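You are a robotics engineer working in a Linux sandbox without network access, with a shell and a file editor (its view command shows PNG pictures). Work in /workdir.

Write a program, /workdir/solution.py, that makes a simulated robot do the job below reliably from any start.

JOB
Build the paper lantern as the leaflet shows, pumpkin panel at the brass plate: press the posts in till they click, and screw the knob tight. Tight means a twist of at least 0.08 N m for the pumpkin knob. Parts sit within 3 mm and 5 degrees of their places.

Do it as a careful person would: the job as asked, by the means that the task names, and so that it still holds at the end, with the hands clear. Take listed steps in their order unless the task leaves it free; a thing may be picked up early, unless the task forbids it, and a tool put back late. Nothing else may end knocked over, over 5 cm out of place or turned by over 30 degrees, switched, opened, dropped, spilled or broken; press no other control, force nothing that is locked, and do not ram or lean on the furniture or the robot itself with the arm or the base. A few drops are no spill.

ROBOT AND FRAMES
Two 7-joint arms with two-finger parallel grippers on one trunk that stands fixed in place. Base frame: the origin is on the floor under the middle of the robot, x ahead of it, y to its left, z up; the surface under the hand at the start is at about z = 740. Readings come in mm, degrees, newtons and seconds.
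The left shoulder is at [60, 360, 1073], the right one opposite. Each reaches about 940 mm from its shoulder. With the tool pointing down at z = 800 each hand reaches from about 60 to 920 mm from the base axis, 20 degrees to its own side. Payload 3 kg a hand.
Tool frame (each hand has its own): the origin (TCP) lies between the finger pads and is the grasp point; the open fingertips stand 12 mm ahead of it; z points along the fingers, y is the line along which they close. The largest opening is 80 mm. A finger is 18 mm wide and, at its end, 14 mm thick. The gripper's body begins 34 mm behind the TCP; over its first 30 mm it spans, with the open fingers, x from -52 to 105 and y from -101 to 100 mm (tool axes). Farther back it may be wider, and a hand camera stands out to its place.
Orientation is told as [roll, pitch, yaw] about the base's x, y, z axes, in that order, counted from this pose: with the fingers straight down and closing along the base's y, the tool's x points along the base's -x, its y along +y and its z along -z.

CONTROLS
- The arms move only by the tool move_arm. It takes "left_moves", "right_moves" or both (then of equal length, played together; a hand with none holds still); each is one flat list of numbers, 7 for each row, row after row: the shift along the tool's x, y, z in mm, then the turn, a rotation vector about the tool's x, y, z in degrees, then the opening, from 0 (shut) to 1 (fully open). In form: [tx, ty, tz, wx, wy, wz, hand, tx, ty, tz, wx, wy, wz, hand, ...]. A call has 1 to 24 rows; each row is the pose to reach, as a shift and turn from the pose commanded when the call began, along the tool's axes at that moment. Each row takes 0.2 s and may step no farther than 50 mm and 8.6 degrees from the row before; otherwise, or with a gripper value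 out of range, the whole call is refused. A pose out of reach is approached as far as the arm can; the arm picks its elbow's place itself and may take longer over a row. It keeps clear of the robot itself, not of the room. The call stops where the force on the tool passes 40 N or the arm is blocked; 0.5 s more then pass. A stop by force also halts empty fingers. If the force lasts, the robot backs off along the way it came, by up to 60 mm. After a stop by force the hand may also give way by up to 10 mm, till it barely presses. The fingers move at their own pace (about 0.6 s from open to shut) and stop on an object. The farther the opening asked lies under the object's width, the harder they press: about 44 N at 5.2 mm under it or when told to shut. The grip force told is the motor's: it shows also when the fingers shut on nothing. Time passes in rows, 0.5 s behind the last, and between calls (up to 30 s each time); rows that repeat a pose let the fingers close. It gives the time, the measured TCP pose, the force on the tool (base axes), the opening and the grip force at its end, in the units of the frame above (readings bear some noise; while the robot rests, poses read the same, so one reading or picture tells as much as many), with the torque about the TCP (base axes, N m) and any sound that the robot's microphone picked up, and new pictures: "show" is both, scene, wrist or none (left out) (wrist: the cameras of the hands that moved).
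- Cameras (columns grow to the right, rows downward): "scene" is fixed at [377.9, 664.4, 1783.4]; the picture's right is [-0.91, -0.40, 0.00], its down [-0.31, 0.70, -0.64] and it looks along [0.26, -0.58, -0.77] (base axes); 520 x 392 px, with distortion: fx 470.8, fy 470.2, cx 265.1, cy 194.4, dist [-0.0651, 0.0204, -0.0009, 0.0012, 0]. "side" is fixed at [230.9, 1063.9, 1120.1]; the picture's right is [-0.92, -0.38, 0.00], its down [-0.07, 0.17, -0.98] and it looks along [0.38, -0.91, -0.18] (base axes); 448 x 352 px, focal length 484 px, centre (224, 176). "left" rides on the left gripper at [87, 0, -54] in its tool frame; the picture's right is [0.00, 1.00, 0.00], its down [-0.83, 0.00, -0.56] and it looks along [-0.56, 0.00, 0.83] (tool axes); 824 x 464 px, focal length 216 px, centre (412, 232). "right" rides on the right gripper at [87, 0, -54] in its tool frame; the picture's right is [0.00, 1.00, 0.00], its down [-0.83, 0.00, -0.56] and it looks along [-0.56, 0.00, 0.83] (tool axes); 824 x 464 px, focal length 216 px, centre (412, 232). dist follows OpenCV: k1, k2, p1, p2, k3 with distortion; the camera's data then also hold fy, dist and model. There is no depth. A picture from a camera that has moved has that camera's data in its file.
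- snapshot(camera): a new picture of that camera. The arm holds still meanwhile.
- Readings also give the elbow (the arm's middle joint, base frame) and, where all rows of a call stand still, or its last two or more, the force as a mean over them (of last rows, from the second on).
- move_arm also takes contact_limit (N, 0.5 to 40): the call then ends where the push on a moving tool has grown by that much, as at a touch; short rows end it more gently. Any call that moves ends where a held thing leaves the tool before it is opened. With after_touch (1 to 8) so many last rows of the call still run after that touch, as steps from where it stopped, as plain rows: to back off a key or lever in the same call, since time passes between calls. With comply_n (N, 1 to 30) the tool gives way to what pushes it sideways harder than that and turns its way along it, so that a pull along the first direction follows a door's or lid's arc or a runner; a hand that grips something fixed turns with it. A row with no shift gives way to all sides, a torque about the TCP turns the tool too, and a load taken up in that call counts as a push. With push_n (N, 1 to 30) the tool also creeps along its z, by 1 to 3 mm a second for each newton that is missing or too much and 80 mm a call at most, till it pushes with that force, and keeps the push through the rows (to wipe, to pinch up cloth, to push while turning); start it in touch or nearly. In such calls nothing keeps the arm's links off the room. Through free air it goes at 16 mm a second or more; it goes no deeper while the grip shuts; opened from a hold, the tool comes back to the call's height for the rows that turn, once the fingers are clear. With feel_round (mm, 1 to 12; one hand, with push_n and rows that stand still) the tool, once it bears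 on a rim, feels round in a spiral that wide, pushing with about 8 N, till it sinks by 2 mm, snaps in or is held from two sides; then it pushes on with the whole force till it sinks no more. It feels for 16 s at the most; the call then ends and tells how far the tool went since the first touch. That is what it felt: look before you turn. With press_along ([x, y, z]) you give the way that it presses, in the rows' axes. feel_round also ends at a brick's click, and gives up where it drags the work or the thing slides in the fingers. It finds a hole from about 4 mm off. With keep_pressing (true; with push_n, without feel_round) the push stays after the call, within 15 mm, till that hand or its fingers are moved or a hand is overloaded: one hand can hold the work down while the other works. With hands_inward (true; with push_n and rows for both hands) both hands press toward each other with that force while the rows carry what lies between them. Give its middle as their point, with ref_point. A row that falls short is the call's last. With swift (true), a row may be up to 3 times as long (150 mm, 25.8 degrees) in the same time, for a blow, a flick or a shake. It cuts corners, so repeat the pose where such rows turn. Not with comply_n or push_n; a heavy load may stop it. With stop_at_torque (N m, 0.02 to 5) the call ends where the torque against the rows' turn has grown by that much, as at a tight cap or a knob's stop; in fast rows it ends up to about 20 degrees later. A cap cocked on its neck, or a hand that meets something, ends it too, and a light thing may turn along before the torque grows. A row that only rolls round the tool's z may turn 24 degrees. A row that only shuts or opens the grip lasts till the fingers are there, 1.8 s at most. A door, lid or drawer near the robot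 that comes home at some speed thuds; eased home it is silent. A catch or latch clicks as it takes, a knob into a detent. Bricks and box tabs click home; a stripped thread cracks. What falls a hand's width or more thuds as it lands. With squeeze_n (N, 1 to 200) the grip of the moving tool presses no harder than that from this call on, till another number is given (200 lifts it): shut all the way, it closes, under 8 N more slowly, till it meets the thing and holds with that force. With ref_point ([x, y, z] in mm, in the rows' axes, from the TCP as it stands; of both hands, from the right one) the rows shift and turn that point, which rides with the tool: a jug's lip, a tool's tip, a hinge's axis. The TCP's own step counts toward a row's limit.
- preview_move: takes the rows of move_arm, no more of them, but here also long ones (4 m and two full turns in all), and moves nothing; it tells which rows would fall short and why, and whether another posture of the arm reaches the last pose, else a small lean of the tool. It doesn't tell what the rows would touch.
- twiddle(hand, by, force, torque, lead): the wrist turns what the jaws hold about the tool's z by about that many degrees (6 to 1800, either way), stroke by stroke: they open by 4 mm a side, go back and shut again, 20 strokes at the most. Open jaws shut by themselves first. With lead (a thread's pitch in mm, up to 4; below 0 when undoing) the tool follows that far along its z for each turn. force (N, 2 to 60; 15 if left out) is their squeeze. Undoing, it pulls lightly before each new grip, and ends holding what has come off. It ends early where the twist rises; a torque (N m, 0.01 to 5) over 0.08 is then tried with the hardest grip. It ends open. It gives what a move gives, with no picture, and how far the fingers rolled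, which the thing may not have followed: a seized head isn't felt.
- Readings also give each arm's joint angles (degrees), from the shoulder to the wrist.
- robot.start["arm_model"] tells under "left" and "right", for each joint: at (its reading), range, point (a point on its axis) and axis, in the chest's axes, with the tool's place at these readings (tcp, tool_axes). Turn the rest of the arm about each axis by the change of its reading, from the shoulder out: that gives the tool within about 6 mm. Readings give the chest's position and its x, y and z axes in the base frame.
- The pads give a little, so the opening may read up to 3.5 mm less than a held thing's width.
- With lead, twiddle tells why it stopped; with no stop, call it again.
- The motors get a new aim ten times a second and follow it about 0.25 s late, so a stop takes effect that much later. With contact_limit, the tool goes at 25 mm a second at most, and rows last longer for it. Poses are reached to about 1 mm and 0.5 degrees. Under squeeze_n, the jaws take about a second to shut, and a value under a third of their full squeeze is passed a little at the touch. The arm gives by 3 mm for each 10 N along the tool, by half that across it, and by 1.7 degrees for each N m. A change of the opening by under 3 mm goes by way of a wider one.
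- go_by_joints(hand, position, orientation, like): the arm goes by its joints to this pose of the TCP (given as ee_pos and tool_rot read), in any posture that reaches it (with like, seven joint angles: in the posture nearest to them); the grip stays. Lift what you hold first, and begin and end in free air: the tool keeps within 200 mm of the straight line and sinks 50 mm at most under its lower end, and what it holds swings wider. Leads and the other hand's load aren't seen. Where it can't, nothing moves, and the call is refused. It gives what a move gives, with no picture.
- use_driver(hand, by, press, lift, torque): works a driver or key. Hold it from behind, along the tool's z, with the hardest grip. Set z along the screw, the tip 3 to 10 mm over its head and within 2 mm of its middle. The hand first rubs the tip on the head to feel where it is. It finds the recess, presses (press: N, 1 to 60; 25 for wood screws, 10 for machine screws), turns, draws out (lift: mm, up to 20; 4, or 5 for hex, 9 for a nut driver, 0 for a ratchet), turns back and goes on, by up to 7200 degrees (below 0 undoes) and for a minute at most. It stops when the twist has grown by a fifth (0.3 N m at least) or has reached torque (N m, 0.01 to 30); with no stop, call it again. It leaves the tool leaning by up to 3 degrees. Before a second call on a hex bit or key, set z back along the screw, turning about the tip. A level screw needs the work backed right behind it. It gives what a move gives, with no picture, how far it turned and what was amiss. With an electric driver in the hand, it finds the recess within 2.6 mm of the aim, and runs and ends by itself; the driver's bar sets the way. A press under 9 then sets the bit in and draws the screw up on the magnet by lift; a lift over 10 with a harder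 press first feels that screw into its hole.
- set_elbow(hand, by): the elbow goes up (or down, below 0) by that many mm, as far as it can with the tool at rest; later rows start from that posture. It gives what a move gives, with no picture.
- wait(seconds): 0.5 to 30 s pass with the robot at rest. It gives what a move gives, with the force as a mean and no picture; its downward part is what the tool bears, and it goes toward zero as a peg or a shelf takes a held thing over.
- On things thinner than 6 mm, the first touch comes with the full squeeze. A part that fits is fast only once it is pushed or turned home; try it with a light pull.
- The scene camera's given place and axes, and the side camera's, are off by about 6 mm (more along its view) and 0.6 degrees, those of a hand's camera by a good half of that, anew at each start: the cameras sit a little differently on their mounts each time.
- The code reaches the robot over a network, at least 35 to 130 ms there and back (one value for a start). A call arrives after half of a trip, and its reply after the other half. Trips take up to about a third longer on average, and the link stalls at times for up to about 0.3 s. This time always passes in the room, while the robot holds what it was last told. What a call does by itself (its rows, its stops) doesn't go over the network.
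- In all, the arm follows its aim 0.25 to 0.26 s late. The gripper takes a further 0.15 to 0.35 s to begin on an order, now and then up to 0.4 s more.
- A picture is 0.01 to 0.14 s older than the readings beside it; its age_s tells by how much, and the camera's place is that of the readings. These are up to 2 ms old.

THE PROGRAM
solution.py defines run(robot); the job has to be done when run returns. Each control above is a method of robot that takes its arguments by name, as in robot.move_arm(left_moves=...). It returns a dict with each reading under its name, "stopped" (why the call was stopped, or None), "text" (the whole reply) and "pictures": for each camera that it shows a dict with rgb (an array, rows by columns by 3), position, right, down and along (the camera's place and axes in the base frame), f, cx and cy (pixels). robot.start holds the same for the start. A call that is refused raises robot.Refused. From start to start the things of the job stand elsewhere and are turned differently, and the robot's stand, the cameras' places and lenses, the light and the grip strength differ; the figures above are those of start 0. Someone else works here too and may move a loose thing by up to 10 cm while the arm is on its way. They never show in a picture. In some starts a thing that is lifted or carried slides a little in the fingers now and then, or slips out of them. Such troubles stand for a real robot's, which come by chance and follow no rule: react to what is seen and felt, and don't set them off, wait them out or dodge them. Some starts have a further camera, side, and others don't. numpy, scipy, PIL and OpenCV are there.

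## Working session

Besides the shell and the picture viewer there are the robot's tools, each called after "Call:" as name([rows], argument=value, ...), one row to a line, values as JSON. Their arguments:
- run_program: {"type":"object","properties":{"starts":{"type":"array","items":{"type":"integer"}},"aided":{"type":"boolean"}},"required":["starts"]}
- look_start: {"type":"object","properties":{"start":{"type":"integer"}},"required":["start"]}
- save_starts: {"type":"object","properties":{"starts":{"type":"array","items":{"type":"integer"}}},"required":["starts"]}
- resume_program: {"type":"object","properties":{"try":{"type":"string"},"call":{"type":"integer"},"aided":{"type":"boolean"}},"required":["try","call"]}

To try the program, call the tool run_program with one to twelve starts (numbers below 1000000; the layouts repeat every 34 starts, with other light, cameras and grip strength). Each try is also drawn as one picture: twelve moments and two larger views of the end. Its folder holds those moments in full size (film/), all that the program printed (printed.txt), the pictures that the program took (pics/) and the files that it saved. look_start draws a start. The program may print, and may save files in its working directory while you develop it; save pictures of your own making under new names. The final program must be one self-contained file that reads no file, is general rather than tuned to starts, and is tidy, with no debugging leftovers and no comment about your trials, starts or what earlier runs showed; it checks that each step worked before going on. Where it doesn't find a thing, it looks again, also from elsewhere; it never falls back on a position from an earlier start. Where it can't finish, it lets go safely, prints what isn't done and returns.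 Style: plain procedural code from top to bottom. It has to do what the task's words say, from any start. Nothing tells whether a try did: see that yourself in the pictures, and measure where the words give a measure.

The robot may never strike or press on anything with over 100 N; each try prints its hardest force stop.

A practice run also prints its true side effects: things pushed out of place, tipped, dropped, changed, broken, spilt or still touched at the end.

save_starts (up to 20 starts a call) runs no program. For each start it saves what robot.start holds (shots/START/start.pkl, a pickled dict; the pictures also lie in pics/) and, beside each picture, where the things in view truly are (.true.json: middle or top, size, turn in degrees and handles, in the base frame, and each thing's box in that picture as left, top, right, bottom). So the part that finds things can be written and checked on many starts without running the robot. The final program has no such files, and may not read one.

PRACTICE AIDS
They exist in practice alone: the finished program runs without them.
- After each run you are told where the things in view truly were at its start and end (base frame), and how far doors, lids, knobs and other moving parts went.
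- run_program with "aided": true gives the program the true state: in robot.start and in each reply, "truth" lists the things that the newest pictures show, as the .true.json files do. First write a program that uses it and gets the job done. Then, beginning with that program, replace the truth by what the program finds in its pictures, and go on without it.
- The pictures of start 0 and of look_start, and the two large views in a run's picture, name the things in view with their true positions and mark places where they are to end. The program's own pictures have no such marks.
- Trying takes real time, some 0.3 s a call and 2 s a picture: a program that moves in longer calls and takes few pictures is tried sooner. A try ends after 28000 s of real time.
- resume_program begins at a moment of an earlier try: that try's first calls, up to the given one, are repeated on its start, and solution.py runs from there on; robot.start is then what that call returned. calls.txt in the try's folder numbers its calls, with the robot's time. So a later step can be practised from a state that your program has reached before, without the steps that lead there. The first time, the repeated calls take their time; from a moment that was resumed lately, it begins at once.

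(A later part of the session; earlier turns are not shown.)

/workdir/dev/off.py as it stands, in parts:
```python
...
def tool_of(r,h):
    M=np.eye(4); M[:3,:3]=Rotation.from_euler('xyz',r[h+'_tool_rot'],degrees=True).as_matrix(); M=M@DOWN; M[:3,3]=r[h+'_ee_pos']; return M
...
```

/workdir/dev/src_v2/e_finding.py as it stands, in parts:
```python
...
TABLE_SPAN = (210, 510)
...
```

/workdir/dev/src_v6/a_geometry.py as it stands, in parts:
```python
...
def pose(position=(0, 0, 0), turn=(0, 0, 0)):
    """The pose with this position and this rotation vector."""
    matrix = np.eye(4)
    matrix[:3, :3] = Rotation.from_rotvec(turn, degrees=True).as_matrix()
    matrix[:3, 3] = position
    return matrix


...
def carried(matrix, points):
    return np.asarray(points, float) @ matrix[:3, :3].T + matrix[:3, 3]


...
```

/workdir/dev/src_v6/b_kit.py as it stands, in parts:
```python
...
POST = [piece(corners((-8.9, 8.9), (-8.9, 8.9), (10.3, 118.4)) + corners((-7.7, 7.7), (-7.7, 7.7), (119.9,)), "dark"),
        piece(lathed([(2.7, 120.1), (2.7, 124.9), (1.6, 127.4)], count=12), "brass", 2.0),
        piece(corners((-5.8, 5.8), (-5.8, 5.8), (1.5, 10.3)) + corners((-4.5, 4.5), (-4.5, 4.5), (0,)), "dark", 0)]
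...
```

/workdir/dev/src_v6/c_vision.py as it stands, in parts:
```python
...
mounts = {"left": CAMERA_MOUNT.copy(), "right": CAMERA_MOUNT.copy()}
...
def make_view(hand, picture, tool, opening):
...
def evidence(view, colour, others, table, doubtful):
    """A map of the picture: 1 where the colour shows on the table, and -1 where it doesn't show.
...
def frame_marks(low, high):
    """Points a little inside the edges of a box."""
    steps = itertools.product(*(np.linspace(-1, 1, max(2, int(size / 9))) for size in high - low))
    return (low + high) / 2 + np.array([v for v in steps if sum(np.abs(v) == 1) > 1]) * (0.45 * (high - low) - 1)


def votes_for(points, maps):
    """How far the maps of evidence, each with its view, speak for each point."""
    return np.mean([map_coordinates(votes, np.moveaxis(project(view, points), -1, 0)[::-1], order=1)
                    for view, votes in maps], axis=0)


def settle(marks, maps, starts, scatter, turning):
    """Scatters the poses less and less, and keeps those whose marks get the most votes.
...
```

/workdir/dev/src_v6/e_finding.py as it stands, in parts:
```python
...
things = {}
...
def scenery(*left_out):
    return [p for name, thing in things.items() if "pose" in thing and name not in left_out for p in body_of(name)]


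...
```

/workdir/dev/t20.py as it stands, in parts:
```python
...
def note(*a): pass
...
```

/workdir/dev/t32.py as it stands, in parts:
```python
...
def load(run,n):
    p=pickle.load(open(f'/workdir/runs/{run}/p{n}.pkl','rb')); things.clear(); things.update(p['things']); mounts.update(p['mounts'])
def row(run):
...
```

Call:
run_program(starts=[2071,2073,2074,2076,2077,2078], aided=true)

```text
start 2071: the program ran to its end; ended at 477 s after 291 calls; force stops 0; side effects: none; picture: runs/037_start2071/film.png
truly, at the start (base frame, mm): battery tea light middle [736.0, -211.0, 764.0], turned 14.0 degrees; pumpkin lantern panel middle [845.0, 65.0, 800.0], turned -90.0 degrees; bat lantern panel middle [845.0, -405.0, 800.0], turned -90.0 degrees; leaf lantern panel middle [845.0, 195.0, 800.0], turned -90.0 degrees; acorn lantern panel middle [845.0, -275.0, 800.0], turned -90.0 degrees; lantern roof middle [685.0, -465.0, 771.0], turned 69.0 degrees; corner post middle [690.0, 235.0, 812.0], turned -90.0 degrees; corner post middle [690.0, 173.0, 812.0], turned -90.0 degrees; corner post middle [690.0, 111.0, 812.0], turned -90.0 degrees; corner post middle [690.0, 49.0, 812.0], turned -90.0 degrees; pumpkin knob middle [809.0, -246.0, 760.0], turned 162.0 degrees
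truly, at the end (base frame, mm): battery tea light middle [736.0, -211.0, 764.0], turned 14.0 degrees; pumpkin lantern panel middle [845.0, 65.0, 800.0], turned -90.0 degrees; bat lantern panel middle [845.0, -405.0, 800.0], turned -90.0 degrees; leaf lantern panel middle [845.0, 195.0, 800.0], turned -90.0 degrees; acorn lantern panel middle [845.0, -275.0, 800.0], turned -90.0 degrees; lantern roof middle [685.0, -465.0, 771.0], turned 69.0 degrees; corner post middle [690.0, 235.0, 812.0], turned -90.0 degrees; corner post middle [634.0, -35.0, 771.0], turned -6.0 degrees; corner post middle [725.0, -14.0, 816.0], turned -180.0 degrees; corner post middle [725.0, -108.0, 816.0], turned -90.0 degrees; pumpkin knob middle [809.0, -246.0, 760.0], turned 162.0 degrees
The post 2 has slipped out of the fingers.
The post 3 has slipped out of the fingers.
Stopped: the post 3 is not to be found. Not done: post 3, post 4.
c101 p27 DROPPED post 2; c101 p27 LOST post 2; c179 p48 OFFER post 2; c187 p51 TAKEN post 2; c220 p57 DROPPED post 3; c220 p57 LOST post 3
real 763 cpu 91 calls 291

start 2073: the program ran to its end; ended at 798 s after 462 calls; force stops 0; side effects: none; picture: runs/037_start2073/film.png
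truly, at the start (base frame, mm): battery tea light middle [689.0, -264.0, 764.0], turned 179.0 degrees; pumpkin lantern panel middle [795.0, 65.0, 800.0], turned -90.0 degrees; bat lantern panel middle [795.0, -405.0, 800.0], turned -90.0 degrees; leaf lantern panel middle [795.0, 195.0, 800.0], turned -90.0 degrees; acorn lantern panel middle [795.0, -275.0, 800.0], turned -90.0 degrees; lantern roof middle [577.0, -325.0, 771.0], turned -176.0 degrees; corner post middle [640.0, 235.0, 812.0], turned -90.0 degrees; corner post middle [640.0, 173.0, 812.0], turned -90.0 degrees; corner post middle [640.0, 111.0, 812.0], turned -90.0 degrees; corner post middle [640.0, 49.0, 812.0], turned -90.0 degrees; pumpkin knob middle [739.0, -291.0, 760.0], turned -166.0 degrees; lantern project board middle [710.0, -105.0, 754.0], turned -90.0 degrees; lantern foot middle [740.0, -105.0, 757.0], turned -90.0 degrees
truly, at the end (base frame, mm): battery tea light middle [689.0, -264.0, 764.0], turned 179.0 degrees; pumpkin lantern panel middle [795.0, 65.0, 800.0], turned -90.0 degrees; bat lantern panel middle [795.0, -405.0, 800.0], turned -90.0 degrees; leaf lantern panel middle [795.0, 195.0, 800.0], turned -90.0 degrees; acorn lantern panel middle [795.0, -275.0, 800.0], turned -90.0 degrees; lantern roof middle [577.0, -325.0, 771.0], turned -176.0 degrees; corner post middle [731.0, -9.0, 816.0], turned -90.0 degrees; corner post middle [760.0, 66.0, 761.0], turned 67.0 degrees; corner post middle [724.0, 80.0, 755.0], turned -147.0 degrees; corner post middle [731.0, -103.0, 816.0], turned -180.0 degrees; pumpkin knob middle [739.0, -291.0, 760.0], turned -167.0 degrees
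The post 1 has slipped out of the fingers.
The post 2 has slipped out of the fingers.
The post 3 has slipped out of the fingers.
Stopped: no hand can take the post 3 as it lies. Not done: post 2, post 3.
c81 p21 DROPPED post 1; c81 p21 LOST post 1; c158 p42 PARK post 1; c175 p46 GONE post 1; c254 p67 OFFER post 1; c262 p70 TAKEN post 1; c293 p76 DROPPED post 2; c293 p76 LOST post 2; c359 p94 DEFER post 2; c370 p97 DROPPED post 3; c370 p97 LOST post 3; c437 p115 DEFER post 3
real 1180 cpu 142 calls 462

start 2074: the program ran to its end; ended at 737 s after 474 calls; force stops 0; side effects: none; picture: runs/037_start2074/film.png
truly, at the start (base frame, mm): battery tea light middle [578.0, 15.0, 759.0], turned 50.0 degrees; pumpkin lantern panel middle [845.0, 165.0, 800.0], turned -90.0 degrees; bat lantern panel middle [845.0, -305.0, 800.0], turned -90.0 degrees; leaf lantern panel middle [845.0, 295.0, 800.0], turned -90.0 degrees; acorn lantern panel middle [845.0, -175.0, 800.0], turned -90.0 degrees; lantern roof middle [734.0, -306.0, 771.0], turned 150.0 degrees; corner post middle [690.0, 335.0, 812.0], turned -90.0 degrees; corner post middle [690.0, 273.0, 812.0], turned -90.0 degrees; corner post middle [690.0, 211.0, 812.0], turned -90.0 degrees; corner post middle [690.0, 149.0, 812.0], turned -90.0 degrees; pumpkin knob middle [710.0, -111.0, 760.0], turned -132.0 degrees; lantern project board middle [760.0, -5.0, 754.0], turned -90.0 degrees; lantern foot middle [790.0, -5.0, 757.0], turned -90.0 degrees
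truly, at the end (base frame, mm): battery tea light middle [578.0, 15.0, 759.0], turned 50.0 degrees; pumpkin lantern panel middle [845.0, 165.0, 800.0], turned -90.0 degrees; bat lantern panel middle [845.0, -305.0, 800.0], turned -90.0 degrees; leaf lantern panel middle [845.0, 295.0, 800.0], turned -90.0 degrees; acorn lantern panel middle [845.0, -177.0, 800.0], turned -90.0 degrees; lantern roof middle [734.0, -306.0, 771.0], turned 150.0 degrees; corner post middle [675.0, 66.0, 816.0], turned -91.0 degrees; corner post middle [674.0, -28.0, 816.0], turned -91.0 degrees; corner post middle [769.0, 65.0, 816.0], turned -91.0 degrees; corner post middle [768.0, -29.0, 816.0], turned -1.0 degrees; pumpkin knob middle [710.0, -111.0, 760.0], turned -132.0 degrees
The post 1 has slipped out of the fingers.
The post 3 has slipped out of the fingers.
The post 4 has missed its seat.
The post 4 has missed its seat.
The post 4 has missed its seat.
The lantern is built.
c78 p21 DROPPED post 1; c78 p21 LOST post 1; c155 p42 PARK post 1; c179 p48 OFFER post 1; c187 p51 TAKEN post 1; c240 p63 DROPPED post 3; c240 p63 LOST post 3; c316 p83 GONE post 3; c395 p104 OFFER post 3; c403 p107 TAKEN post 3; c443 p116 MISS post 4; c451 p119 MISS post 4; c459 p122 MISS post 4
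real 1214 cpu 122 calls 474

start 2076: the program ran to its end; ended at 766 s after 472 calls; force stops 0; side effects: none; picture: runs/037_start2076/film.png
truly, at the start (base frame, mm): battery tea light middle [691.0, -411.0, 763.0], turned 38.0 degrees; pumpkin lantern panel middle [795.0, 165.0, 800.0], turned -90.0 degrees; bat lantern panel middle [795.0, -305.0, 800.0], turned -90.0 degrees; leaf lantern panel middle [795.0, 295.0, 800.0], turned -90.0 degrees; acorn lantern panel middle [795.0, -175.0, 800.0], turned -90.0 degrees; lantern roof middle [645.0, -295.0, 771.0], turned -90.0 degrees; corner post middle [640.0, 335.0, 812.0], turned -90.0 degrees; corner post middle [640.0, 273.0, 812.0], turned -90.0 degrees; corner post middle [640.0, 211.0, 812.0], turned -90.0 degrees; corner post middle [640.0, 149.0, 812.0], turned -90.0 degrees; pumpkin knob middle [668.0, -192.0, 760.0], turned 120.0 degrees; lantern project board middle [710.0, -5.0, 754.0], turned -90.0 degrees; lantern foot middle [740.0, -5.0, 757.0], turned -90.0 degrees
truly, at the end (base frame, mm): battery tea light middle [691.0, -412.0, 763.0], turned 38.0 degrees; pumpkin lantern panel middle [795.0, 165.0, 800.0], turned -90.0 degrees; bat lantern panel middle [795.0, -305.0, 800.0], turned -90.0 degrees; leaf lantern panel middle [795.0, 295.0, 800.0], turned -90.0 degrees; acorn lantern panel middle [795.0, -175.0, 800.0], turned -90.0 degrees; lantern roof middle [645.0, -295.0, 771.0], turned -90.0 degrees; corner post middle [671.0, 53.0, 816.0], turned -90.0 degrees; corner post middle [671.0, -41.0, 816.0], turned -90.0 degrees; corner post middle [765.0, 53.0, 816.0], turned -90.0 degrees; corner post middle [765.0, -41.0, 816.0], turned -90.0 degrees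; pumpkin knob middle [668.0, -192.0, 760.0], turned 120.0 degrees
The post 1 has slipped out of the fingers.
The post 1 has slipped out of the fingers.
The post 2 has slipped out of the fingers.
The post 2 has slid in the fingers.
The post 3 has slipped out of the fingers.
The lantern is built.
c80 p21 DROPPED post 1; c80 p21 LOST post 1; c159 p42 LOST post 1; c241 p63 OFFER post 1; c249 p66 TAKEN post 1; c280 p72 DROPPED post 2; c280 p72 LOST post 2; c317 p83 SLID post 2; c338 p88 DROPPED post 3; c338 p88 LOST post 3; c418 p109 OFFER post 3; c426 p112 TAKEN post 3
real 1202 cpu 122 calls 472

start 2077: the program ran to its end; ended at 999 s after 587 calls; force stops 0; side effects: none; picture: runs/037_start2077/film.png
truly, at the start (base frame, mm): battery tea light middle [572.0, -99.0, 764.0], turned 91.0 degrees; pumpkin lantern panel middle [795.0, 65.0, 800.0], turned -90.0 degrees; bat lantern panel middle [795.0, -405.0, 800.0], turned -90.0 degrees; leaf lantern panel middle [795.0, 195.0, 800.0], turned -90.0 degrees; acorn lantern panel middle [795.0, -275.0, 800.0], turned -90.0 degrees; lantern roof middle [686.0, -497.0, 771.0], turned 155.0 degrees; corner post middle [640.0, 235.0, 812.0], turned -90.0 degrees; corner post middle [640.0, 173.0, 812.0], turned -90.0 degrees; corner post middle [640.0, 111.0, 812.0], turned -90.0 degrees; corner post middle [640.0, 49.0, 812.0], turned -90.0 degrees; pumpkin knob middle [674.0, -293.0, 760.0], turned -80.0 degrees; lantern project board middle [710.0, -105.0, 754.0], turned -90.0 degrees; lantern foot middle [740.0, -105.0, 757.0], turned -90.0 degrees
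truly, at the end (base frame, mm): battery tea light middle [588.0, -221.0, 764.0], turned 92.0 degrees; pumpkin lantern panel middle [795.0, 65.0, 800.0], turned -90.0 degrees; bat lantern panel middle [795.0, -405.0, 800.0], turned -90.0 degrees; leaf lantern panel middle [795.0, 195.0, 800.0], turned -90.0 degrees; acorn lantern panel middle [795.0, -275.0, 800.0], turned -90.0 degrees; lantern roof middle [686.0, -497.0, 771.0], turned 155.0 degrees; corner post middle [629.0, -23.0, 816.0], turned -90.0 degrees; corner post middle [629.0, -117.0, 816.0], turned -90.0 degrees; corner post middle [723.0, -23.0, 816.0], turned 90.0 degrees; corner post middle [723.0, -117.0, 816.0], turned 180.0 degrees; pumpkin knob middle [674.0, -293.0, 760.0], turned -81.0 degrees
The post 1 has slipped out of the fingers.
The post 2 has slipped out of the fingers.
The post 3 has slipped out of the fingers.
The post 3 has missed its seat.
The post 3 has missed its seat.
The post 3 has missed its seat.
The lantern is built.
c63 p17 PARK tea light; c99 p27 DROPPED post 1; c99 p27 LOST post 1; c181 p48 OFFER post 1; c189 p51 TAKEN post 1; c219 p57 DROPPED post 2; c219 p57 LOST post 2; c295 p78 GONE post 2; c371 p99 PARK post 2; c394 p104 OFFER post 2; c402 p107 TAKEN post 2; c431 p113 DROPPED post 3; c431 p113 LOST post 3; c509 p134 OFFER post 3; c517 p137 TAKEN post 3; c531 p140 MISS post 3; c539 p143 MISS post 3; c547 p146 MISS post 3
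real 1423 cpu 166 calls 587

start 2078: the program ran to its end; ended at 855 s after 514 calls; force stops 1, the hardest at 40 N; side effects: none; picture: runs/037_start2078/film.png
truly, at the start (base frame, mm): battery tea light middle [852.0, -327.0, 764.0], turned -69.0 degrees; pumpkin lantern panel middle [795.0, 165.0, 800.0], turned -90.0 degrees; bat lantern panel middle [795.0, -305.0, 800.0], turned -90.0 degrees; leaf lantern panel middle [795.0, 295.0, 800.0], turned -90.0 degrees; acorn lantern panel middle [795.0, -175.0, 800.0], turned -90.0 degrees; lantern roof middle [683.0, -347.0, 771.0], turned -127.0 degrees; corner post middle [640.0, 335.0, 812.0], turned -90.0 degrees; corner post middle [640.0, 273.0, 812.0], turned -90.0 degrees; corner post middle [640.0, 211.0, 812.0], turned -90.0 degrees; corner post middle [640.0, 149.0, 812.0], turned -90.0 degrees; pumpkin knob middle [743.0, -168.0, 760.0], turned 70.0 degrees; lantern project board middle [710.0, -5.0, 754.0], turned -90.0 degrees; lantern foot middle [740.0, -5.0, 757.0], turned -90.0 degrees
truly, at the end (base frame, mm): battery tea light middle [852.0, -327.0, 764.0], turned -69.0 degrees; pumpkin lantern panel middle [797.0, 165.0, 800.0], turned -90.0 degrees; bat lantern panel middle [795.0, -305.0, 800.0], turned -90.0 degrees; leaf lantern panel middle [795.0, 295.0, 800.0], turned -90.0 degrees; acorn lantern panel middle [795.0, -175.0, 800.0], turned -90.0 degrees; lantern roof middle [683.0, -347.0, 771.0], turned -127.0 degrees; corner post middle [671.0, 49.0, 816.0], turned -90.0 degrees; corner post middle [671.0, -45.0, 816.0], turned -90.0 degrees; corner post middle [765.0, 49.0, 816.0], turned -90.0 degrees; corner post middle [765.0, -45.0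, 816.0], turned 0.0 degrees; pumpkin knob middle [743.0, -168.0, 760.0], turned 70.0 degrees
The post 1 has slipped out of the fingers.
The post 1 has slipped out of the fingers.
The post 2 has slipped out of the fingers.
The lantern is built.
c80 p21 DROPPED post 1; c80 p21 LOST post 1; c157 p42 PARK post 1; c161 p42 LOST post 1; c238 p62 GONE post 1; c318 p83 OFFER post 1; c326 p86 TAKEN post 1; c357 p92 DROPPED post 2; c357 p92 LOST post 2; c438 p113 OFFER post 2; c446 p116 TAKEN post 2
real 1305 cpu 142 calls 514
```

```bash
cd /workdir; python dev/final.py
```

```text
/workdir/solution.py 1415 lines
```

```bash
cd /workdir; md5sum solution.py; grep -c "note(" solution.py; grep -vE "candidate|head pan|TRUE" runs/037_start2078/log.txt | grep -iE -B4 -A3 "force on|40 N|overload" | cut -c1-210 | head -14; echo; grep -E "lowered post 4|TRUE.*foot" runs/037_start2074/log.txt | cut -c1-150; echo; grep -E "lowered post 3" runs/037_start2077/log.txt | cut -c1-150; echo; grep "TRUE.*post" runs/037_start2071/log.txt | tail -1; grep -E "closer" runs/037_start2071/log.txt | tail -2 | cut -c1-150
```

```text
43d457fb2fed452ae79bdd511a1dd351  solution.py
0
105s c57 p15 measure foot <740.1 -4.9 746.0|0.0 0.0 0.1> 0.92 0.73
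111s c60 p16 measure foot <739.8 -5.1 746.0|0.0 0.0 0.1> 0.98 0.74
113s c62 p17 measure foot <740.1 -5.2 746.0|0.0 0.0 -0.0> 0.98 0.78
116s c63 p17 closed foot 46.7 <-0.2 0.8 -0.3|0.1 -0.0 0.2>
      >> stopped in row 1 (right hand): the force on the tool passed its limit at 40 N (the readings are from after the stop); the commanded pose is now the measured one
121s c67 p18 measure foot <717.1 3.1 746.0|0.0 0.0 0.0> 0.98 0.71
121s c67 p18 plan post 1 left 0 [639.88 148.89 846.    -0.32  -7.98  -2.32] 0 0 4.00 [ 0.  0. 98.] 0
130s c72 p19 measure post 1 <640.2 148.9 748.0|-0.0 0.0 -0.4> 0.96 0.99

      TRUE p0 lantern foot (790.0, -5.0, 757.0) -90.0 0
      TRUE p18 lantern foot (720.0, 19.0, 757.0) -90.0 0
703s c442 p115 lowered post 4 10.43 <-0.8 0.4 -10.4|0.0 0.0 -0.3> [-0.2  0.3  0.2] [ 0.01  0.01 -0.01] 
710s c450 p118 lowered post 4 8.45 <0.2 0.1 -8.5|0.1 -0.1 0.2> [ 0.  -0.3 -0.5] [ 0.   -0.02  0.  ] 
717s c458 p121 lowered post 4 10.48 <-0.6 0.1 -10.5|-0.2 -0.1 0.1> [0.  1.5 0.7] [ 0.08 -0.05 -0.02] 
727s c467 p124 lowered post 4 0.53 <-0.5 -0.2 -0.5|-0.0 -0.0 0.0> [-4.1  1.8 12.6] [0.06 0.09 0.  ] heard: snap
      TRUE p125 lantern foot (722.0, 19.0, 757.0) -91.0 0

922s c530 p139 lowered post 3 8.77 <-0.3 0.7 -8.8|0.3 0.3 -0.1> [0.1 0.  0.4] [-0.03  0.01  0.01] 
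930s c538 p142 lowered post 3 9.55 <-1.6 0.2 -9.5|-0.1 -0.3 0.1> [0.7 0.9 1.5] [ 0.01 -0.03  0.02] 
938s c546 p145 lowered post 3 9.74 <-0.7 -0.5 -9.7|-0.2 0.1 -0.1> [0.2 0.4 0.9] [-0.01 -0.02 -0.01] 
949s c555 p148 lowered post 3 -0.35 <-1.5 0.3 0.4|0.0 0.2 -0.1> [-4.2 -0.8 13. ] [-0.11  0.26 -0.02] heard: snap

      TRUE p58 corner post (634.0, -35.0, 771.0) -6.0 90
465s c288 p75 closer post 3 <721.6 -61.7 758.9|-91.1 -0.8 0.9> 0.49 0.24 [-0.   -1.   -0.02] [0]
465s c288 p75 closer post 3 <721.4 -60.8 760.1|89.4 0.9 0.9> 0.49 0.17 [-0.    1.    0.01] [0]
```

```bash
cd /workdir; sed -n '/^def look_closer/,/^def find/p' src/e_finding.py | grep -n "note\|grid\|places" ; cat > dev/t33.py <<'E'
from off import *
import off
off.note=lambda *a:None
def view(run,n):
    p=pickle.load(open(f'/workdir/runs/{run}/p{n}.pkl','rb')); p['rgb']=cv2.imdecode(p['rgb'],1); h=p['hand']; r=p['reading']
    things.clear(); things.update(p['things']); mounts.update(p['mounts'])
    return make_view(h,p,tool_of(r,h),r[h+'_width'])
views=[view('037_start2071',n) for n in range(58,72)]
name='post 3'; thing,mat=things[name],things['mat']['pose']
main=dict(POST[0],colour='grey'); low,high=main['points'].min(axis=0)*(1,1,0),main['points'].max(axis=0); middle=(low+high)/2
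marks=frame_marks(low-middle,high-middle); turning=np.ones(3)
maps=[(v,evidence(v,'grey',scenery(name,'stands'),mat,0)) for v in views]
grid=carried(mat,list(itertools.product(*(np.arange(-s,s,6) for s in TABLE_SPAN),range(0,160,6))))
for k in range(4):
    V=votes_for(grid,maps); places=grid[np.argsort(-V)[:300]].repeat(10,axis=0)
    turns=Rotation.random(len(places),random_state=0).as_rotvec(degrees=True)
    sc,rough=settle(marks,maps,np.array([pose(*s) for s in zip(places,turns)]),15,turning)
    print(k,round(sc,2),rough[:3,3].round(),rough[:3,2].round(2),'best vote',V.max().round(2),grid[V.argmax()].round())
    grid=grid[np.linalg.norm(grid-rough[:3,3],axis=1)>60]
E
timeout 300 python dev/t33.py
```

```text
18:    grid = carried(mat, list(itertools.product(*(np.arange(-s, s, 6) for s in TABLE_SPAN), range(0, 160, 6))))
19:    places = grid[np.argsort(-votes_for(grid, maps))[:300]].repeat(10, axis=0)
20:    turns = Rotation.random(len(places), random_state=0).as_rotvec(degrees=True) * turning
21:    rough = settle(marks, maps, np.array([pose(*start) for start in zip(places, turns)]), 15, turning)[1]
28:    for where, share in fits: note("closer", name, where @ pose(middle), score, share, where[2, :3], [0])
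0 -0.01 [721. -62. 760.] [-0.02  1.   -0.02] best vote 0.47 [ 840. -369.  758.]
1 -0.01 [648. -27. 744.] [-0.24  0.79  0.56] best vote 0.47 [ 840. -369.  758.]
2 -0.03 [ 680. -106.  757.] [-1.    0.   -0.07] best vote 0.47 [ 840. -369.  758.]
3 -0.01 [ 858. -407.  740.] [ 0.33 -0.83 -0.45] best vote 0.47 [ 840. -369.  758.]
```

```bash
cd /workdir; python dev/final.py; cp solution.py dev/final_d.py; md5sum solution.py; python -m py_compile solution.py; grep -nE "\bopen\(|pickle|note\(|truth" solution.py
```

```text
/workdir/solution.py 1415 lines
43d457fb2fed452ae79bdd511a1dd351  solution.py
```

Call:
run_program(starts=[6001,6004,6007,6010,6013,6016,6019,6022,6025,6028,6031,6033])

```text
start 6001: the program ran to its end; ended at 874 s after 533 calls; force stops 0; side effects: none; picture: runs/038_start6001/film.png
truly, at the start (base frame, mm): battery tea light middle [643.0, -104.0, 764.0], turned -88.0 degrees; pumpkin lantern panel middle [795.0, 115.0, 800.0], turned -90.0 degrees; bat lantern panel middle [795.0, -355.0, 800.0], turned -90.0 degrees; leaf lantern panel middle [795.0, 245.0, 800.0], turned -90.0 degrees; acorn lantern panel middle [795.0, -225.0, 800.0], turned -90.0 degrees; lantern roof middle [622.0, -420.0, 771.0], turned -65.0 degrees; corner post middle [640.0, 285.0, 812.0], turned -90.0 degrees; corner post middle [640.0, 223.0, 812.0], turned -90.0 degrees; corner post middle [640.0, 161.0, 812.0], turned -90.0 degrees; corner post middle [640.0, 99.0, 812.0], turned -90.0 degrees; pumpkin knob middle [693.0, -186.0, 760.0], turned -105.0 degrees; lantern project board middle [710.0, -55.0, 754.0], turned -90.0 degrees; lantern foot middle [740.0, -55.0, 757.0], turned -90.0 degrees; lantern leaflet middle [991.0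, 31.0, 873.0], turned -91.0 degrees
truly, at the end (base frame, mm): battery tea light middle [704.0, -23.0, 780.0], turned -91.0 degrees; pumpkin lantern panel middle [657.0, -20.0, 816.0], turned -93.0 degrees; bat lantern panel middle [702.0, -70.0, 816.0], turned -3.0 degrees; leaf lantern panel middle [752.0, -25.0, 816.0], turned 87.0 degrees; acorn lantern panel middle [707.0, 23.0, 816.0], turned 177.0 degrees; lantern roof middle [705.0, -23.0, 897.0], turned -94.0 degrees; corner post middle [660.0, 26.0, 816.0], turned -93.0 degrees; corner post middle [655.0, -68.0, 816.0], turned -93.0 degrees; corner post middle [754.0, 21.0, 816.0], turned -93.0 degrees; corner post middle [749.0, -72.0, 816.0], turned -93.0 degrees; pumpkin knob middle [705.0, -23.0, 928.0], turned -13.0 degrees
The post 4 has slipped out of the fingers.
The knob holds a twist of 0.34 N m.
The lantern is built.

start 6004: the program ran to its end; ended at 739 s after 461 calls; force stops 0; side effects: none; picture: runs/038_start6004/film.png
truly, at the start (base frame, mm): battery tea light middle [588.0, -189.0, 764.0], turned -179.0 degrees; pumpkin lantern panel middle [795.0, 165.0, 800.0], turned -90.0 degrees; bat lantern panel middle [795.0, -305.0, 800.0], turned -90.0 degrees; leaf lantern panel middle [795.0, 295.0, 800.0], turned -90.0 degrees; acorn lantern panel middle [795.0, -175.0, 800.0], turned -90.0 degrees; lantern roof middle [655.0, -370.0, 771.0], turned 175.0 degrees; corner post middle [640.0, 335.0, 812.0], turned -90.0 degrees; corner post middle [640.0, 273.0, 812.0], turned -90.0 degrees; corner post middle [640.0, 211.0, 812.0], turned -90.0 degrees; corner post middle [640.0, 149.0, 812.0], turned -90.0 degrees; pumpkin knob middle [764.0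, -260.0, 760.0], turned 178.0 degrees; lantern project board middle [710.0, -5.0, 754.0], turned -90.0 degrees; lantern foot middle [740.0, -5.0, 757.0], turned -90.0 degrees
truly, at the end (base frame, mm): battery tea light middle [724.0, 8.0, 780.0], turned -172.0 degrees; pumpkin lantern panel middle [675.0, 7.0, 816.0], turned -90.0 degrees; bat lantern panel middle [722.0, -39.0, 816.0], turned 0.0 degrees; leaf lantern panel middle [770.0, 7.0, 816.0], turned 90.0 degrees; acorn lantern panel middle [723.0, 55.0, 816.0], turned 180.0 degrees; lantern roof middle [723.0, 7.0, 897.0], turned 178.0 degrees; corner post middle [676.0, 55.0, 816.0], turned -90.0 degrees; corner post middle [676.0, -39.0, 816.0], turned -90.0 degrees; corner post middle [770.0, 54.0, 816.0], turned -90.0 degrees; corner post middle [770.0, -40.0, 816.0], turned -90.0 degrees; pumpkin knob middle [723.0, 7.0, 928.0], turned -25.0 degrees
The tea light has slipped out of the fingers.
The pumpkin panel has slid in the fingers.
The knob holds a twist of 0.22 N m.
The lantern is built.

start 6007: the program ran to its end; ended at 693 s after 423 calls; force stops 0; side effects: none; picture: runs/038_start6007/film.png
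truly, at the start (base frame, mm): battery tea light middle [857.0, -277.0, 764.0], turned 180.0 degrees; pumpkin lantern panel middle [795.0, 165.0, 800.0], turned -90.0 degrees; bat lantern panel middle [795.0, -305.0, 800.0], turned -90.0 degrees; leaf lantern panel middle [795.0, 295.0, 800.0], turned -90.0 degrees; acorn lantern panel middle [795.0, -175.0, 800.0], turned -90.0 degrees; lantern roof middle [686.0, -279.0, 771.0], turned 165.0 degrees; corner post middle [640.0, 335.0, 812.0], turned -90.0 degrees; corner post middle [640.0, 273.0, 812.0], turned -90.0 degrees; corner post middle [640.0, 211.0, 812.0], turned -90.0 degrees; corner post middle [640.0, 149.0, 812.0], turned -90.0 degrees; pumpkin knob middle [665.0, -149.0, 760.0], turned 17.0 degrees; lantern project board middle [710.0, -5.0, 754.0], turned -90.0 degrees; lantern foot middle [740.0, -5.0, 757.0], turned -90.0 degrees
truly, at the end (base frame, mm): battery tea light middle [720.0, 6.0, 780.0], turned 9.0 degrees; pumpkin lantern panel middle [672.0, 9.0, 816.0], turned -94.0 degrees; bat lantern panel middle [716.0, -41.0, 816.0], turned -4.0 degrees; leaf lantern panel middle [767.0, 3.0, 816.0], turned 86.0 degrees; acorn lantern panel middle [724.0, 53.0, 816.0], turned 176.0 degrees; lantern roof middle [720.0, 6.0, 897.0], turned 174.0 degrees; corner post middle [677.0, 56.0, 816.0], turned -94.0 degrees; corner post middle [669.0, -38.0, 816.0], turned -94.0 degrees; corner post middle [770.0, 49.0, 816.0], turned -94.0 degrees; corner post middle [763.0, -45.0, 816.0], turned -94.0 degrees; pumpkin knob middle [720.0, 6.0, 928.0], turned 140.0 degrees
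The knob holds a twist of 0.35 N m.
The lantern is built.

start 6010: the program ran to its end; ended at 704 s after 440 calls; force stops 0; side effects: none; picture: runs/038_start6010/film.png
truly, at the start (base frame, mm): battery tea light middle [625.0, -6.0, 764.0], turned 62.0 degrees; pumpkin lantern panel middle [845.0, 115.0, 800.0], turned -90.0 degrees; bat lantern panel middle [845.0, -355.0, 800.0], turned -90.0 degrees; leaf lantern panel middle [845.0, 245.0, 800.0], turned -90.0 degrees; acorn lantern panel middle [845.0, -225.0, 800.0], turned -90.0 degrees; lantern roof middle [651.0, -407.0, 771.0], turned -167.0 degrees; corner post middle [690.0, 285.0, 812.0], turned -90.0 degrees; corner post middle [690.0, 223.0, 812.0], turned -90.0 degrees; corner post middle [690.0, 161.0, 812.0], turned -90.0 degrees; corner post middle [690.0, 99.0, 812.0], turned -90.0 degrees; pumpkin knob middle [778.0, -287.0, 760.0], turned 138.0 degrees; lantern foot middle [790.0, -55.0, 757.0], turned -90.0 degrees; lantern project board middle [760.0, -55.0, 754.0], turned -90.0 degrees
truly, at the end (base frame, mm): battery tea light middle [705.0, -22.0, 780.0], turned 31.0 degrees; pumpkin lantern panel middle [658.0, -23.0, 816.0], turned -90.0 degrees; bat lantern panel middle [705.0, -69.0, 816.0], turned 0.0 degrees; leaf lantern panel middle [751.0, -23.0, 816.0], turned 90.0 degrees; acorn lantern panel middle [706.0, 24.0, 816.0], turned 180.0 degrees; lantern roof middle [705.0, -23.0, 897.0], turned 179.0 degrees; corner post middle [658.0, 24.0, 816.0], turned -90.0 degrees; corner post middle [658.0, -70.0, 816.0], turned -90.0 degrees; corner post middle [752.0, 24.0, 816.0], turned -90.0 degrees; corner post middle [752.0, -70.0,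 816.0], turned -90.0 degrees; pumpkin knob middle [705.0, -23.0, 928.0], turned -67.0 degrees
The knob holds a twist of 0.25 N m.
The lantern is built.

start 6013: the program ran to its end; ended at 680 s after 420 calls; force stops 0; side effects: none; picture: runs/038_start6013/film.png
truly, at the start (base frame, mm): battery tea light middle [553.0, -193.0, 763.0], turned -15.0 degrees; pumpkin lantern panel middle [795.0, 115.0, 800.0], turned -90.0 degrees; bat lantern panel middle [795.0, -355.0, 800.0], turned -90.0 degrees; leaf lantern panel middle [795.0, 245.0, 800.0], turned -90.0 degrees; acorn lantern panel middle [795.0, -225.0, 800.0], turned -90.0 degrees; lantern roof middle [619.0, -336.0, 771.0], turned -84.0 degrees; corner post middle [640.0, 285.0, 812.0], turned -90.0 degrees; corner post middle [640.0, 223.0, 812.0], turned -90.0 degrees; corner post middle [640.0, 161.0, 812.0], turned -90.0 degrees; corner post middle [640.0, 99.0, 812.0], turned -90.0 degrees; pumpkin knob middle [745.0, -221.0, 760.0], turned 143.0 degrees; lantern project board middle [710.0, -55.0, 754.0], turned -90.0 degrees; lantern foot middle [740.0, -55.0, 757.0], turned -90.0 degrees; lantern leaflet middle [977.0, -48.0, 873.0], turned -91.0 degrees
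truly, at the end (base frame, mm): battery tea light middle [708.0, -25.0, 780.0], turned -16.0 degrees; pumpkin lantern panel middle [661.0, -24.0, 816.0], turned -91.0 degrees; bat lantern panel middle [707.0, -71.0, 816.0], turned -1.0 degrees; leaf lantern panel middle [755.0, -26.0, 816.0], turned 88.0 degrees; acorn lantern panel middle [709.0, 22.0, 816.0], turned 178.0 degrees; lantern roof middle [708.0, -24.0, 897.0], turned -93.0 degrees; corner post middle [662.0, 24.0, 816.0], turned -91.0 degrees; corner post middle [659.0, -70.0, 816.0], turned -91.0 degrees; corner post middle [756.0, 21.0, 816.0], turned -92.0 degrees; corner post middle [753.0, -73.0, 816.0], turned -92.0 degrees; pumpkin knob middle [708.0, -24.0, 928.0], turned -63.0 degrees
The pumpkin panel has slid in the fingers.
The knob holds a twist of 0.24 N m.
The lantern is built.

start 6016: the program ran to its end; ended at 692 s after 425 calls; force stops 0; side effects: none; picture: runs/038_start6016/film.png
truly, at the start (base frame, mm): battery tea light middle [581.0, -176.0, 764.0], turned 61.0 degrees; pumpkin lantern panel middle [795.0, 165.0, 800.0], turned -90.0 degrees; bat lantern panel middle [795.0, -305.0, 800.0], turned -90.0 degrees; leaf lantern panel middle [795.0, 295.0, 800.0], turned -90.0 degrees; acorn lantern panel middle [795.0, -175.0, 800.0], turned -90.0 degrees; lantern roof middle [690.0, -371.0, 771.0], turned 3.0 degrees; corner post middle [640.0, 335.0, 812.0], turned -90.0 degrees; corner post middle [640.0, 273.0, 812.0], turned -90.0 degrees; corner post middle [640.0, 211.0, 812.0], turned -90.0 degrees; corner post middle [640.0, 149.0, 812.0], turned -90.0 degrees; pumpkin knob middle [734.0, -202.0, 760.0], turned 0.0 degrees; lantern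 project board middle [710.0, -5.0, 754.0], turned -90.0 degrees; lantern foot middle [740.0, -5.0, 757.0], turned -90.0 degrees
truly, at the end (base frame, mm): battery tea light middle [722.0, 6.0, 780.0], turned 59.0 degrees; pumpkin lantern panel middle [675.0, 8.0, 816.0], turned -92.0 degrees; bat lantern panel middle [720.0, -41.0, 816.0], turned -3.0 degrees; leaf lantern panel middle [769.0, 4.0, 816.0], turned 88.0 degrees; acorn lantern panel middle [725.0, 53.0, 816.0], turned 178.0 degrees; lantern roof middle [722.0, 6.0, 897.0], turned -3.0 degrees; corner post middle [678.0, 55.0, 816.0], turned -92.0 degrees; corner post middle [674.0, -39.0, 816.0], turned -92.0 degrees; corner post middle [771.0, 51.0, 816.0], turned -92.0 degrees; corner post middle [768.0, -43.0, 816.0], turned -92.0 degrees; pumpkin knob middle [722.0, 6.0, 928.0], turned 155.0 degrees
The knob holds a twist of 0.17 N m.
The lantern is built.

start 6019: the program ran to its end; ended at 665 s after 416 calls; force stops 0; side effects: none; picture: runs/038_start6019/film.png
truly, at the start (base frame, mm): battery tea light middle [638.0, -48.0, 764.0], turned -21.0 degrees; pumpkin lantern panel middle [795.0, 215.0, 800.0], turned -90.0 degrees; bat lantern panel middle [795.0, -255.0, 800.0], turned -90.0 degrees; leaf lantern panel middle [795.0, 345.0, 800.0], turned -90.0 degrees; acorn lantern panel middle [795.0, -125.0, 800.0], turned -90.0 degrees; lantern roof middle [645.0, -333.0, 771.0], turned -8.0 degrees; corner post middle [640.0, 385.0, 812.0], turned -90.0 degrees; corner post middle [640.0, 323.0, 812.0], turned -90.0 degrees; corner post middle [640.0, 261.0, 812.0], turned -90.0 degrees; corner post middle [640.0, 199.0, 812.0], turned -90.0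 degrees; pumpkin knob middle [664.0, -152.0, 760.0], turned 140.0 degrees; lantern project board middle [710.0, 45.0, 754.0], turned -90.0 degrees; lantern foot middle [740.0, 45.0, 757.0], turned -90.0 degrees
truly, at the end (base frame, mm): battery tea light middle [689.0, 74.0, 780.0], turned -82.0 degrees; pumpkin lantern panel middle [642.0, 75.0, 816.0], turned -91.0 degrees; bat lantern panel middle [688.0, 27.0, 816.0], turned -1.0 degrees; leaf lantern panel middle [735.0, 73.0, 816.0], turned 89.0 degrees; acorn lantern panel middle [690.0, 121.0, 816.0], turned 179.0 degrees; lantern roof middle [689.0, 74.0, 897.0], turned -3.0 degrees; corner post middle [643.0, 122.0, 816.0], turned -91.0 degrees; corner post middle [641.0, 28.0, 816.0], turned -91.0 degrees; corner post middle [737.0, 120.0, 816.0], turned -91.0 degrees; corner post middle [735.0, 26.0, 816.0], turned -91.0 degrees; pumpkin knob middle [689.0, 74.0, 928.0], turned -60.0 degrees
The knob holds a twist of 0.24 N m.
The lantern is built.

start 6022: the program ran to its end; ended at 707 s after 426 calls; force stops 0; side effects: none; picture: runs/038_start6022/film.png
truly, at the start (base frame, mm): battery tea light middle [852.0, -327.0, 764.0], turned -69.0 degrees; pumpkin lantern panel middle [795.0, 165.0, 800.0], turned -90.0 degrees; bat lantern panel middle [795.0, -305.0, 800.0], turned -90.0 degrees; leaf lantern panel middle [795.0, 295.0, 800.0], turned -90.0 degrees; acorn lantern panel middle [795.0, -175.0, 800.0], turned -90.0 degrees; lantern roof middle [683.0, -347.0, 771.0], turned -127.0 degrees; corner post middle [640.0, 335.0, 812.0], turned -90.0 degrees; corner post middle [640.0, 273.0, 812.0], turned -90.0 degrees; corner post middle [640.0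, 211.0, 812.0], turned -90.0 degrees; corner post middle [640.0, 149.0, 812.0], turned -90.0 degrees; pumpkin knob middle [743.0, -168.0, 760.0], turned 70.0 degrees
truly, at the end (base frame, mm): battery tea light middle [722.0, 8.0, 780.0], turned 135.0 degrees; pumpkin lantern panel middle [676.0, 9.0, 816.0], turned -91.0 degrees; bat lantern panel middle [722.0, -38.0, 816.0], turned -1.0 degrees; leaf lantern panel middle [770.0, 8.0, 816.0], turned 89.0 degrees; acorn lantern panel middle [724.0, 56.0, 816.0], turned 179.0 degrees; lantern roof middle [723.0, 9.0, 897.0], turned -92.0 degrees; corner post middle [677.0, 56.0, 816.0], turned -91.0 degrees; corner post middle [675.0, -38.0, 816.0], turned -91.0 degrees; corner post middle [771.0, 55.0, 816.0], turned -91.0 degrees; corner post middle [769.0, -39.0, 816.0], turned -91.0 degrees; pumpkin knob middle [723.0, 9.0, 928.0], turned -129.0 degrees
The knob has slid in the fingers.
The knob holds a twist of 0.21 N m.
The lantern is built.

start 6025: the program ran to its end; ended at 727 s after 436 calls; force stops 0; side effects: none; picture: runs/038_start6025/film.png
truly, at the start (base frame, mm): battery tea light middle [585.0, -113.0, 764.0], turned -45.0 degrees; pumpkin lantern panel middle [795.0, 165.0, 800.0], turned -90.0 degrees; bat lantern panel middle [795.0, -305.0, 800.0], turned -90.0 degrees; leaf lantern panel middle [795.0, 295.0, 800.0], turned -90.0 degrees; acorn lantern panel middle [795.0, -175.0, 800.0], turned -90.0 degrees; lantern roof middle [673.0, -375.0, 771.0], turned 28.0 degrees; corner post middle [640.0, 335.0, 812.0], turned -90.0 degrees; corner post middle [640.0, 273.0, 812.0], turned -90.0 degrees; corner post middle [640.0, 211.0, 812.0],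 turned -90.0 degrees; corner post middle [640.0, 149.0, 812.0], turned -90.0 degrees; pumpkin knob middle [733.0, -153.0, 760.0], turned 165.0 degrees; lantern project board middle [710.0, -5.0, 754.0], turned -90.0 degrees; lantern foot middle [740.0, -5.0, 757.0], turned -90.0 degrees
truly, at the end (base frame, mm): battery tea light middle [716.0, 3.0, 780.0], turned -30.0 degrees; pumpkin lantern panel middle [669.0, 5.0, 816.0], turned -92.0 degrees; bat lantern panel middle [714.0, -44.0, 816.0], turned -2.0 degrees; leaf lantern panel middle [762.0, 1.0, 816.0], turned 88.0 degrees; acorn lantern panel middle [717.0, 50.0, 816.0], turned 178.0 degrees; lantern roof middle [715.0, 3.0, 897.0], turned -3.0 degrees; corner post middle [670.0, 51.0, 816.0], turned -92.0 degrees; corner post middle [667.0, -43.0, 816.0], turned -91.0 degrees; corner post middle [764.0, 48.0, 816.0], turned -92.0 degrees; corner post middle [761.0, -46.0, 816.0], turned -92.0 degrees; pumpkin knob middle [715.0, 3.0, 928.0], turned -100.0 degrees
The leaf panel has slid in the fingers.
The pumpkin panel has slid in the fingers.
The roof has slid in the fingers.
The knob holds a twist of 0.14 N m.
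The lantern is built.

start 6028: the program ran to its end; ended at 773 s after 456 calls; force stops 0; side effects: none; picture: runs/038_start6028/film.png
truly, at the start (base frame, mm): battery tea light middle [743.0, -138.0, 764.0], turned -21.0 degrees; pumpkin lantern panel middle [795.0, 165.0, 800.0], turned -90.0 degrees; bat lantern panel middle [795.0, -305.0, 800.0], turned -90.0 degrees; leaf lantern panel middle [795.0, 295.0, 800.0], turned -90.0 degrees; acorn lantern panel middle [795.0, -175.0, 800.0], turned -90.0 degrees; lantern roof middle [694.0, -365.0, 771.0], turned -165.0 degrees; corner post middle [640.0, 335.0, 812.0], turned -90.0 degrees; corner post middle [640.0, 273.0, 812.0], turned -90.0 degrees; corner post middle [640.0, 211.0, 812.0], turned -90.0 degrees; corner post middle [640.0, 149.0, 812.0], turned -90.0 degrees; pumpkin knob middle [666.0, -137.0, 760.0], turned 135.0 degrees; lantern project board middle [710.0, -5.0, 754.0], turned -90.0 degrees; lantern foot middle [740.0, -5.0, 757.0], turned -90.0 degrees
truly, at the end (base frame, mm): battery tea light middle [723.0, 5.0, 780.0], turned 25.0 degrees; pumpkin lantern panel middle [675.0, 8.0, 816.0], turned -91.0 degrees; bat lantern panel middle [722.0, -40.0, 816.0], turned -1.0 degrees; leaf lantern panel middle [770.0, 5.0, 816.0], turned 89.0 degrees; acorn lantern panel middle [724.0, 53.0, 816.0], turned 179.0 degrees; lantern roof middle [722.0, 6.0, 897.0], turned 178.0 degrees; corner post middle [676.0, 54.0, 816.0], turned -91.0 degrees; corner post middle [674.0, -40.0, 816.0], turned -91.0 degrees; corner post middle [770.0, 52.0, 816.0], turned -91.0 degrees; corner post middle [768.0, -42.0, 816.0], turned -91.0 degrees; pumpkin knob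 middle [722.0, 6.0, 928.0], turned -115.0 degrees
The post 2 has slid in the fingers.
The pumpkin panel has slid in the fingers.
The knob holds a twist of 0.26 N m.
The lantern is built.

start 6031: the program ran to its end; ended at 750 s after 448 calls; force stops 0; side effects: none; picture: runs/038_start6031/film.png
truly, at the start (base frame, mm): battery tea light middle [585.0, -62.0, 759.0], turned -127.0 degrees; pumpkin lantern panel middle [845.0, 65.0, 800.0], turned -90.0 degrees; bat lantern panel middle [845.0, -405.0, 800.0], turned -90.0 degrees; leaf lantern panel middle [845.0, 195.0, 800.0], turned -90.0 degrees; acorn lantern panel middle [845.0, -275.0, 800.0], turned -90.0 degrees; lantern roof middle [627.0, -411.0, 771.0], turned 93.0 degrees; corner post middle [690.0, 235.0, 812.0], turned -90.0 degrees; corner post middle [690.0, 173.0, 812.0], turned -90.0 degrees; corner post middle [690.0, 111.0, 812.0], turned -90.0 degrees; corner post middle [690.0, 49.0, 812.0], turned -90.0 degrees; pumpkin knob middle [711.0, -246.0, 760.0], turned -13.0 degrees; lantern project board middle [760.0, -105.0, 754.0], turned -90.0 degrees; lantern foot middle [790.0, -105.0, 757.0], turned -90.0 degrees
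truly, at the end (base frame, mm): battery tea light middle [680.0, -60.0, 780.0], turned -131.0 degrees; pumpkin lantern panel middle [634.0, -57.0, 816.0], turned -95.0 degrees; bat lantern panel middle [678.0, -107.0, 816.0], turned -4.0 degrees; leaf lantern panel middle [727.0, -64.0, 816.0], turned 86.0 degrees; acorn lantern panel middle [684.0, -14.0, 816.0], turned 176.0 degrees; lantern roof middle [681.0, -60.0, 897.0], turned 85.0 degrees; corner post middle [638.0, -10.0, 816.0], turned -94.0 degrees; corner post middle [630.0, -103.0, 816.0], turned -94.0 degrees; corner post middle [731.0, -17.0, 816.0], turned -95.0 degrees; corner post middle [724.0, -111.0, 816.0], turned -94.0 degrees; pumpkin knob middle [681.0, -60.0, 928.0], turned 135.0 degrees
The knob holds a twist of 0.23 N m.
The lantern is built.

start 6033: the program ran to its end; ended at 409 s after 265 calls; force stops 0; side effects: none; picture: runs/038_start6033/film.png
truly, at the start (base frame, mm): battery tea light middle [550.0, -363.0, 762.0], turned -170.0 degrees; pumpkin lantern panel middle [795.0, 115.0, 800.0], turned -90.0 degrees; bat lantern panel middle [795.0, -355.0, 800.0], turned -90.0 degrees; leaf lantern panel middle [795.0, 245.0, 800.0], turned -90.0 degrees; acorn lantern panel middle [795.0, -225.0, 800.0], turned -90.0 degrees; lantern roof middle [691.0, -348.0, 771.0], turned 97.0 degrees; corner post middle [640.0, 285.0, 812.0], turned -90.0 degrees; corner post middle [640.0, 223.0, 812.0], turned -90.0 degrees; corner post middle [640.0, 161.0, 812.0], turned -90.0 degrees; corner post middle [640.0, 99.0, 812.0], turned -90.0 degrees; pumpkin knob middle [697.0, -177.0, 760.0], turned 104.0 degrees; lantern project board middle [710.0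, -55.0, 754.0], turned -90.0 degrees; lantern foot middle [740.0, -55.0, 757.0], turned -90.0 degrees
truly, at the end (base frame, mm): battery tea light middle [695.0, -36.0, 780.0], turned -171.0 degrees; pumpkin lantern panel middle [795.0, 115.0, 800.0], turned -90.0 degrees; bat lantern panel middle [795.0, -355.0, 800.0], turned -90.0 degrees; leaf lantern panel middle [795.0, 245.0, 800.0], turned -90.0 degrees; acorn lantern panel middle [746.0, -117.0, 799.0], turned -130.0 degrees; lantern roof middle [691.0, -348.0, 771.0], turned 97.0 degrees; corner post middle [648.0, 11.0, 816.0], turned -90.0 degrees; corner post middle [648.0, -83.0, 816.0], turned -91.0 degrees; corner post middle [742.0, 10.0, 816.0], turned -91.0 degrees; corner post middle [742.0, -84.0, 816.0], turned -91.0 degrees; pumpkin knob middle [697.0, -177.0, 760.0], turned 104.0 degrees
The tea light has slid in the fingers.
The acorn panel has slipped out of the fingers.
Stopped: no hand can take the acorn panel as it lies. Not done: acorn panel, leaf panel, bat panel, pumpkin panel, roof, knob.
```

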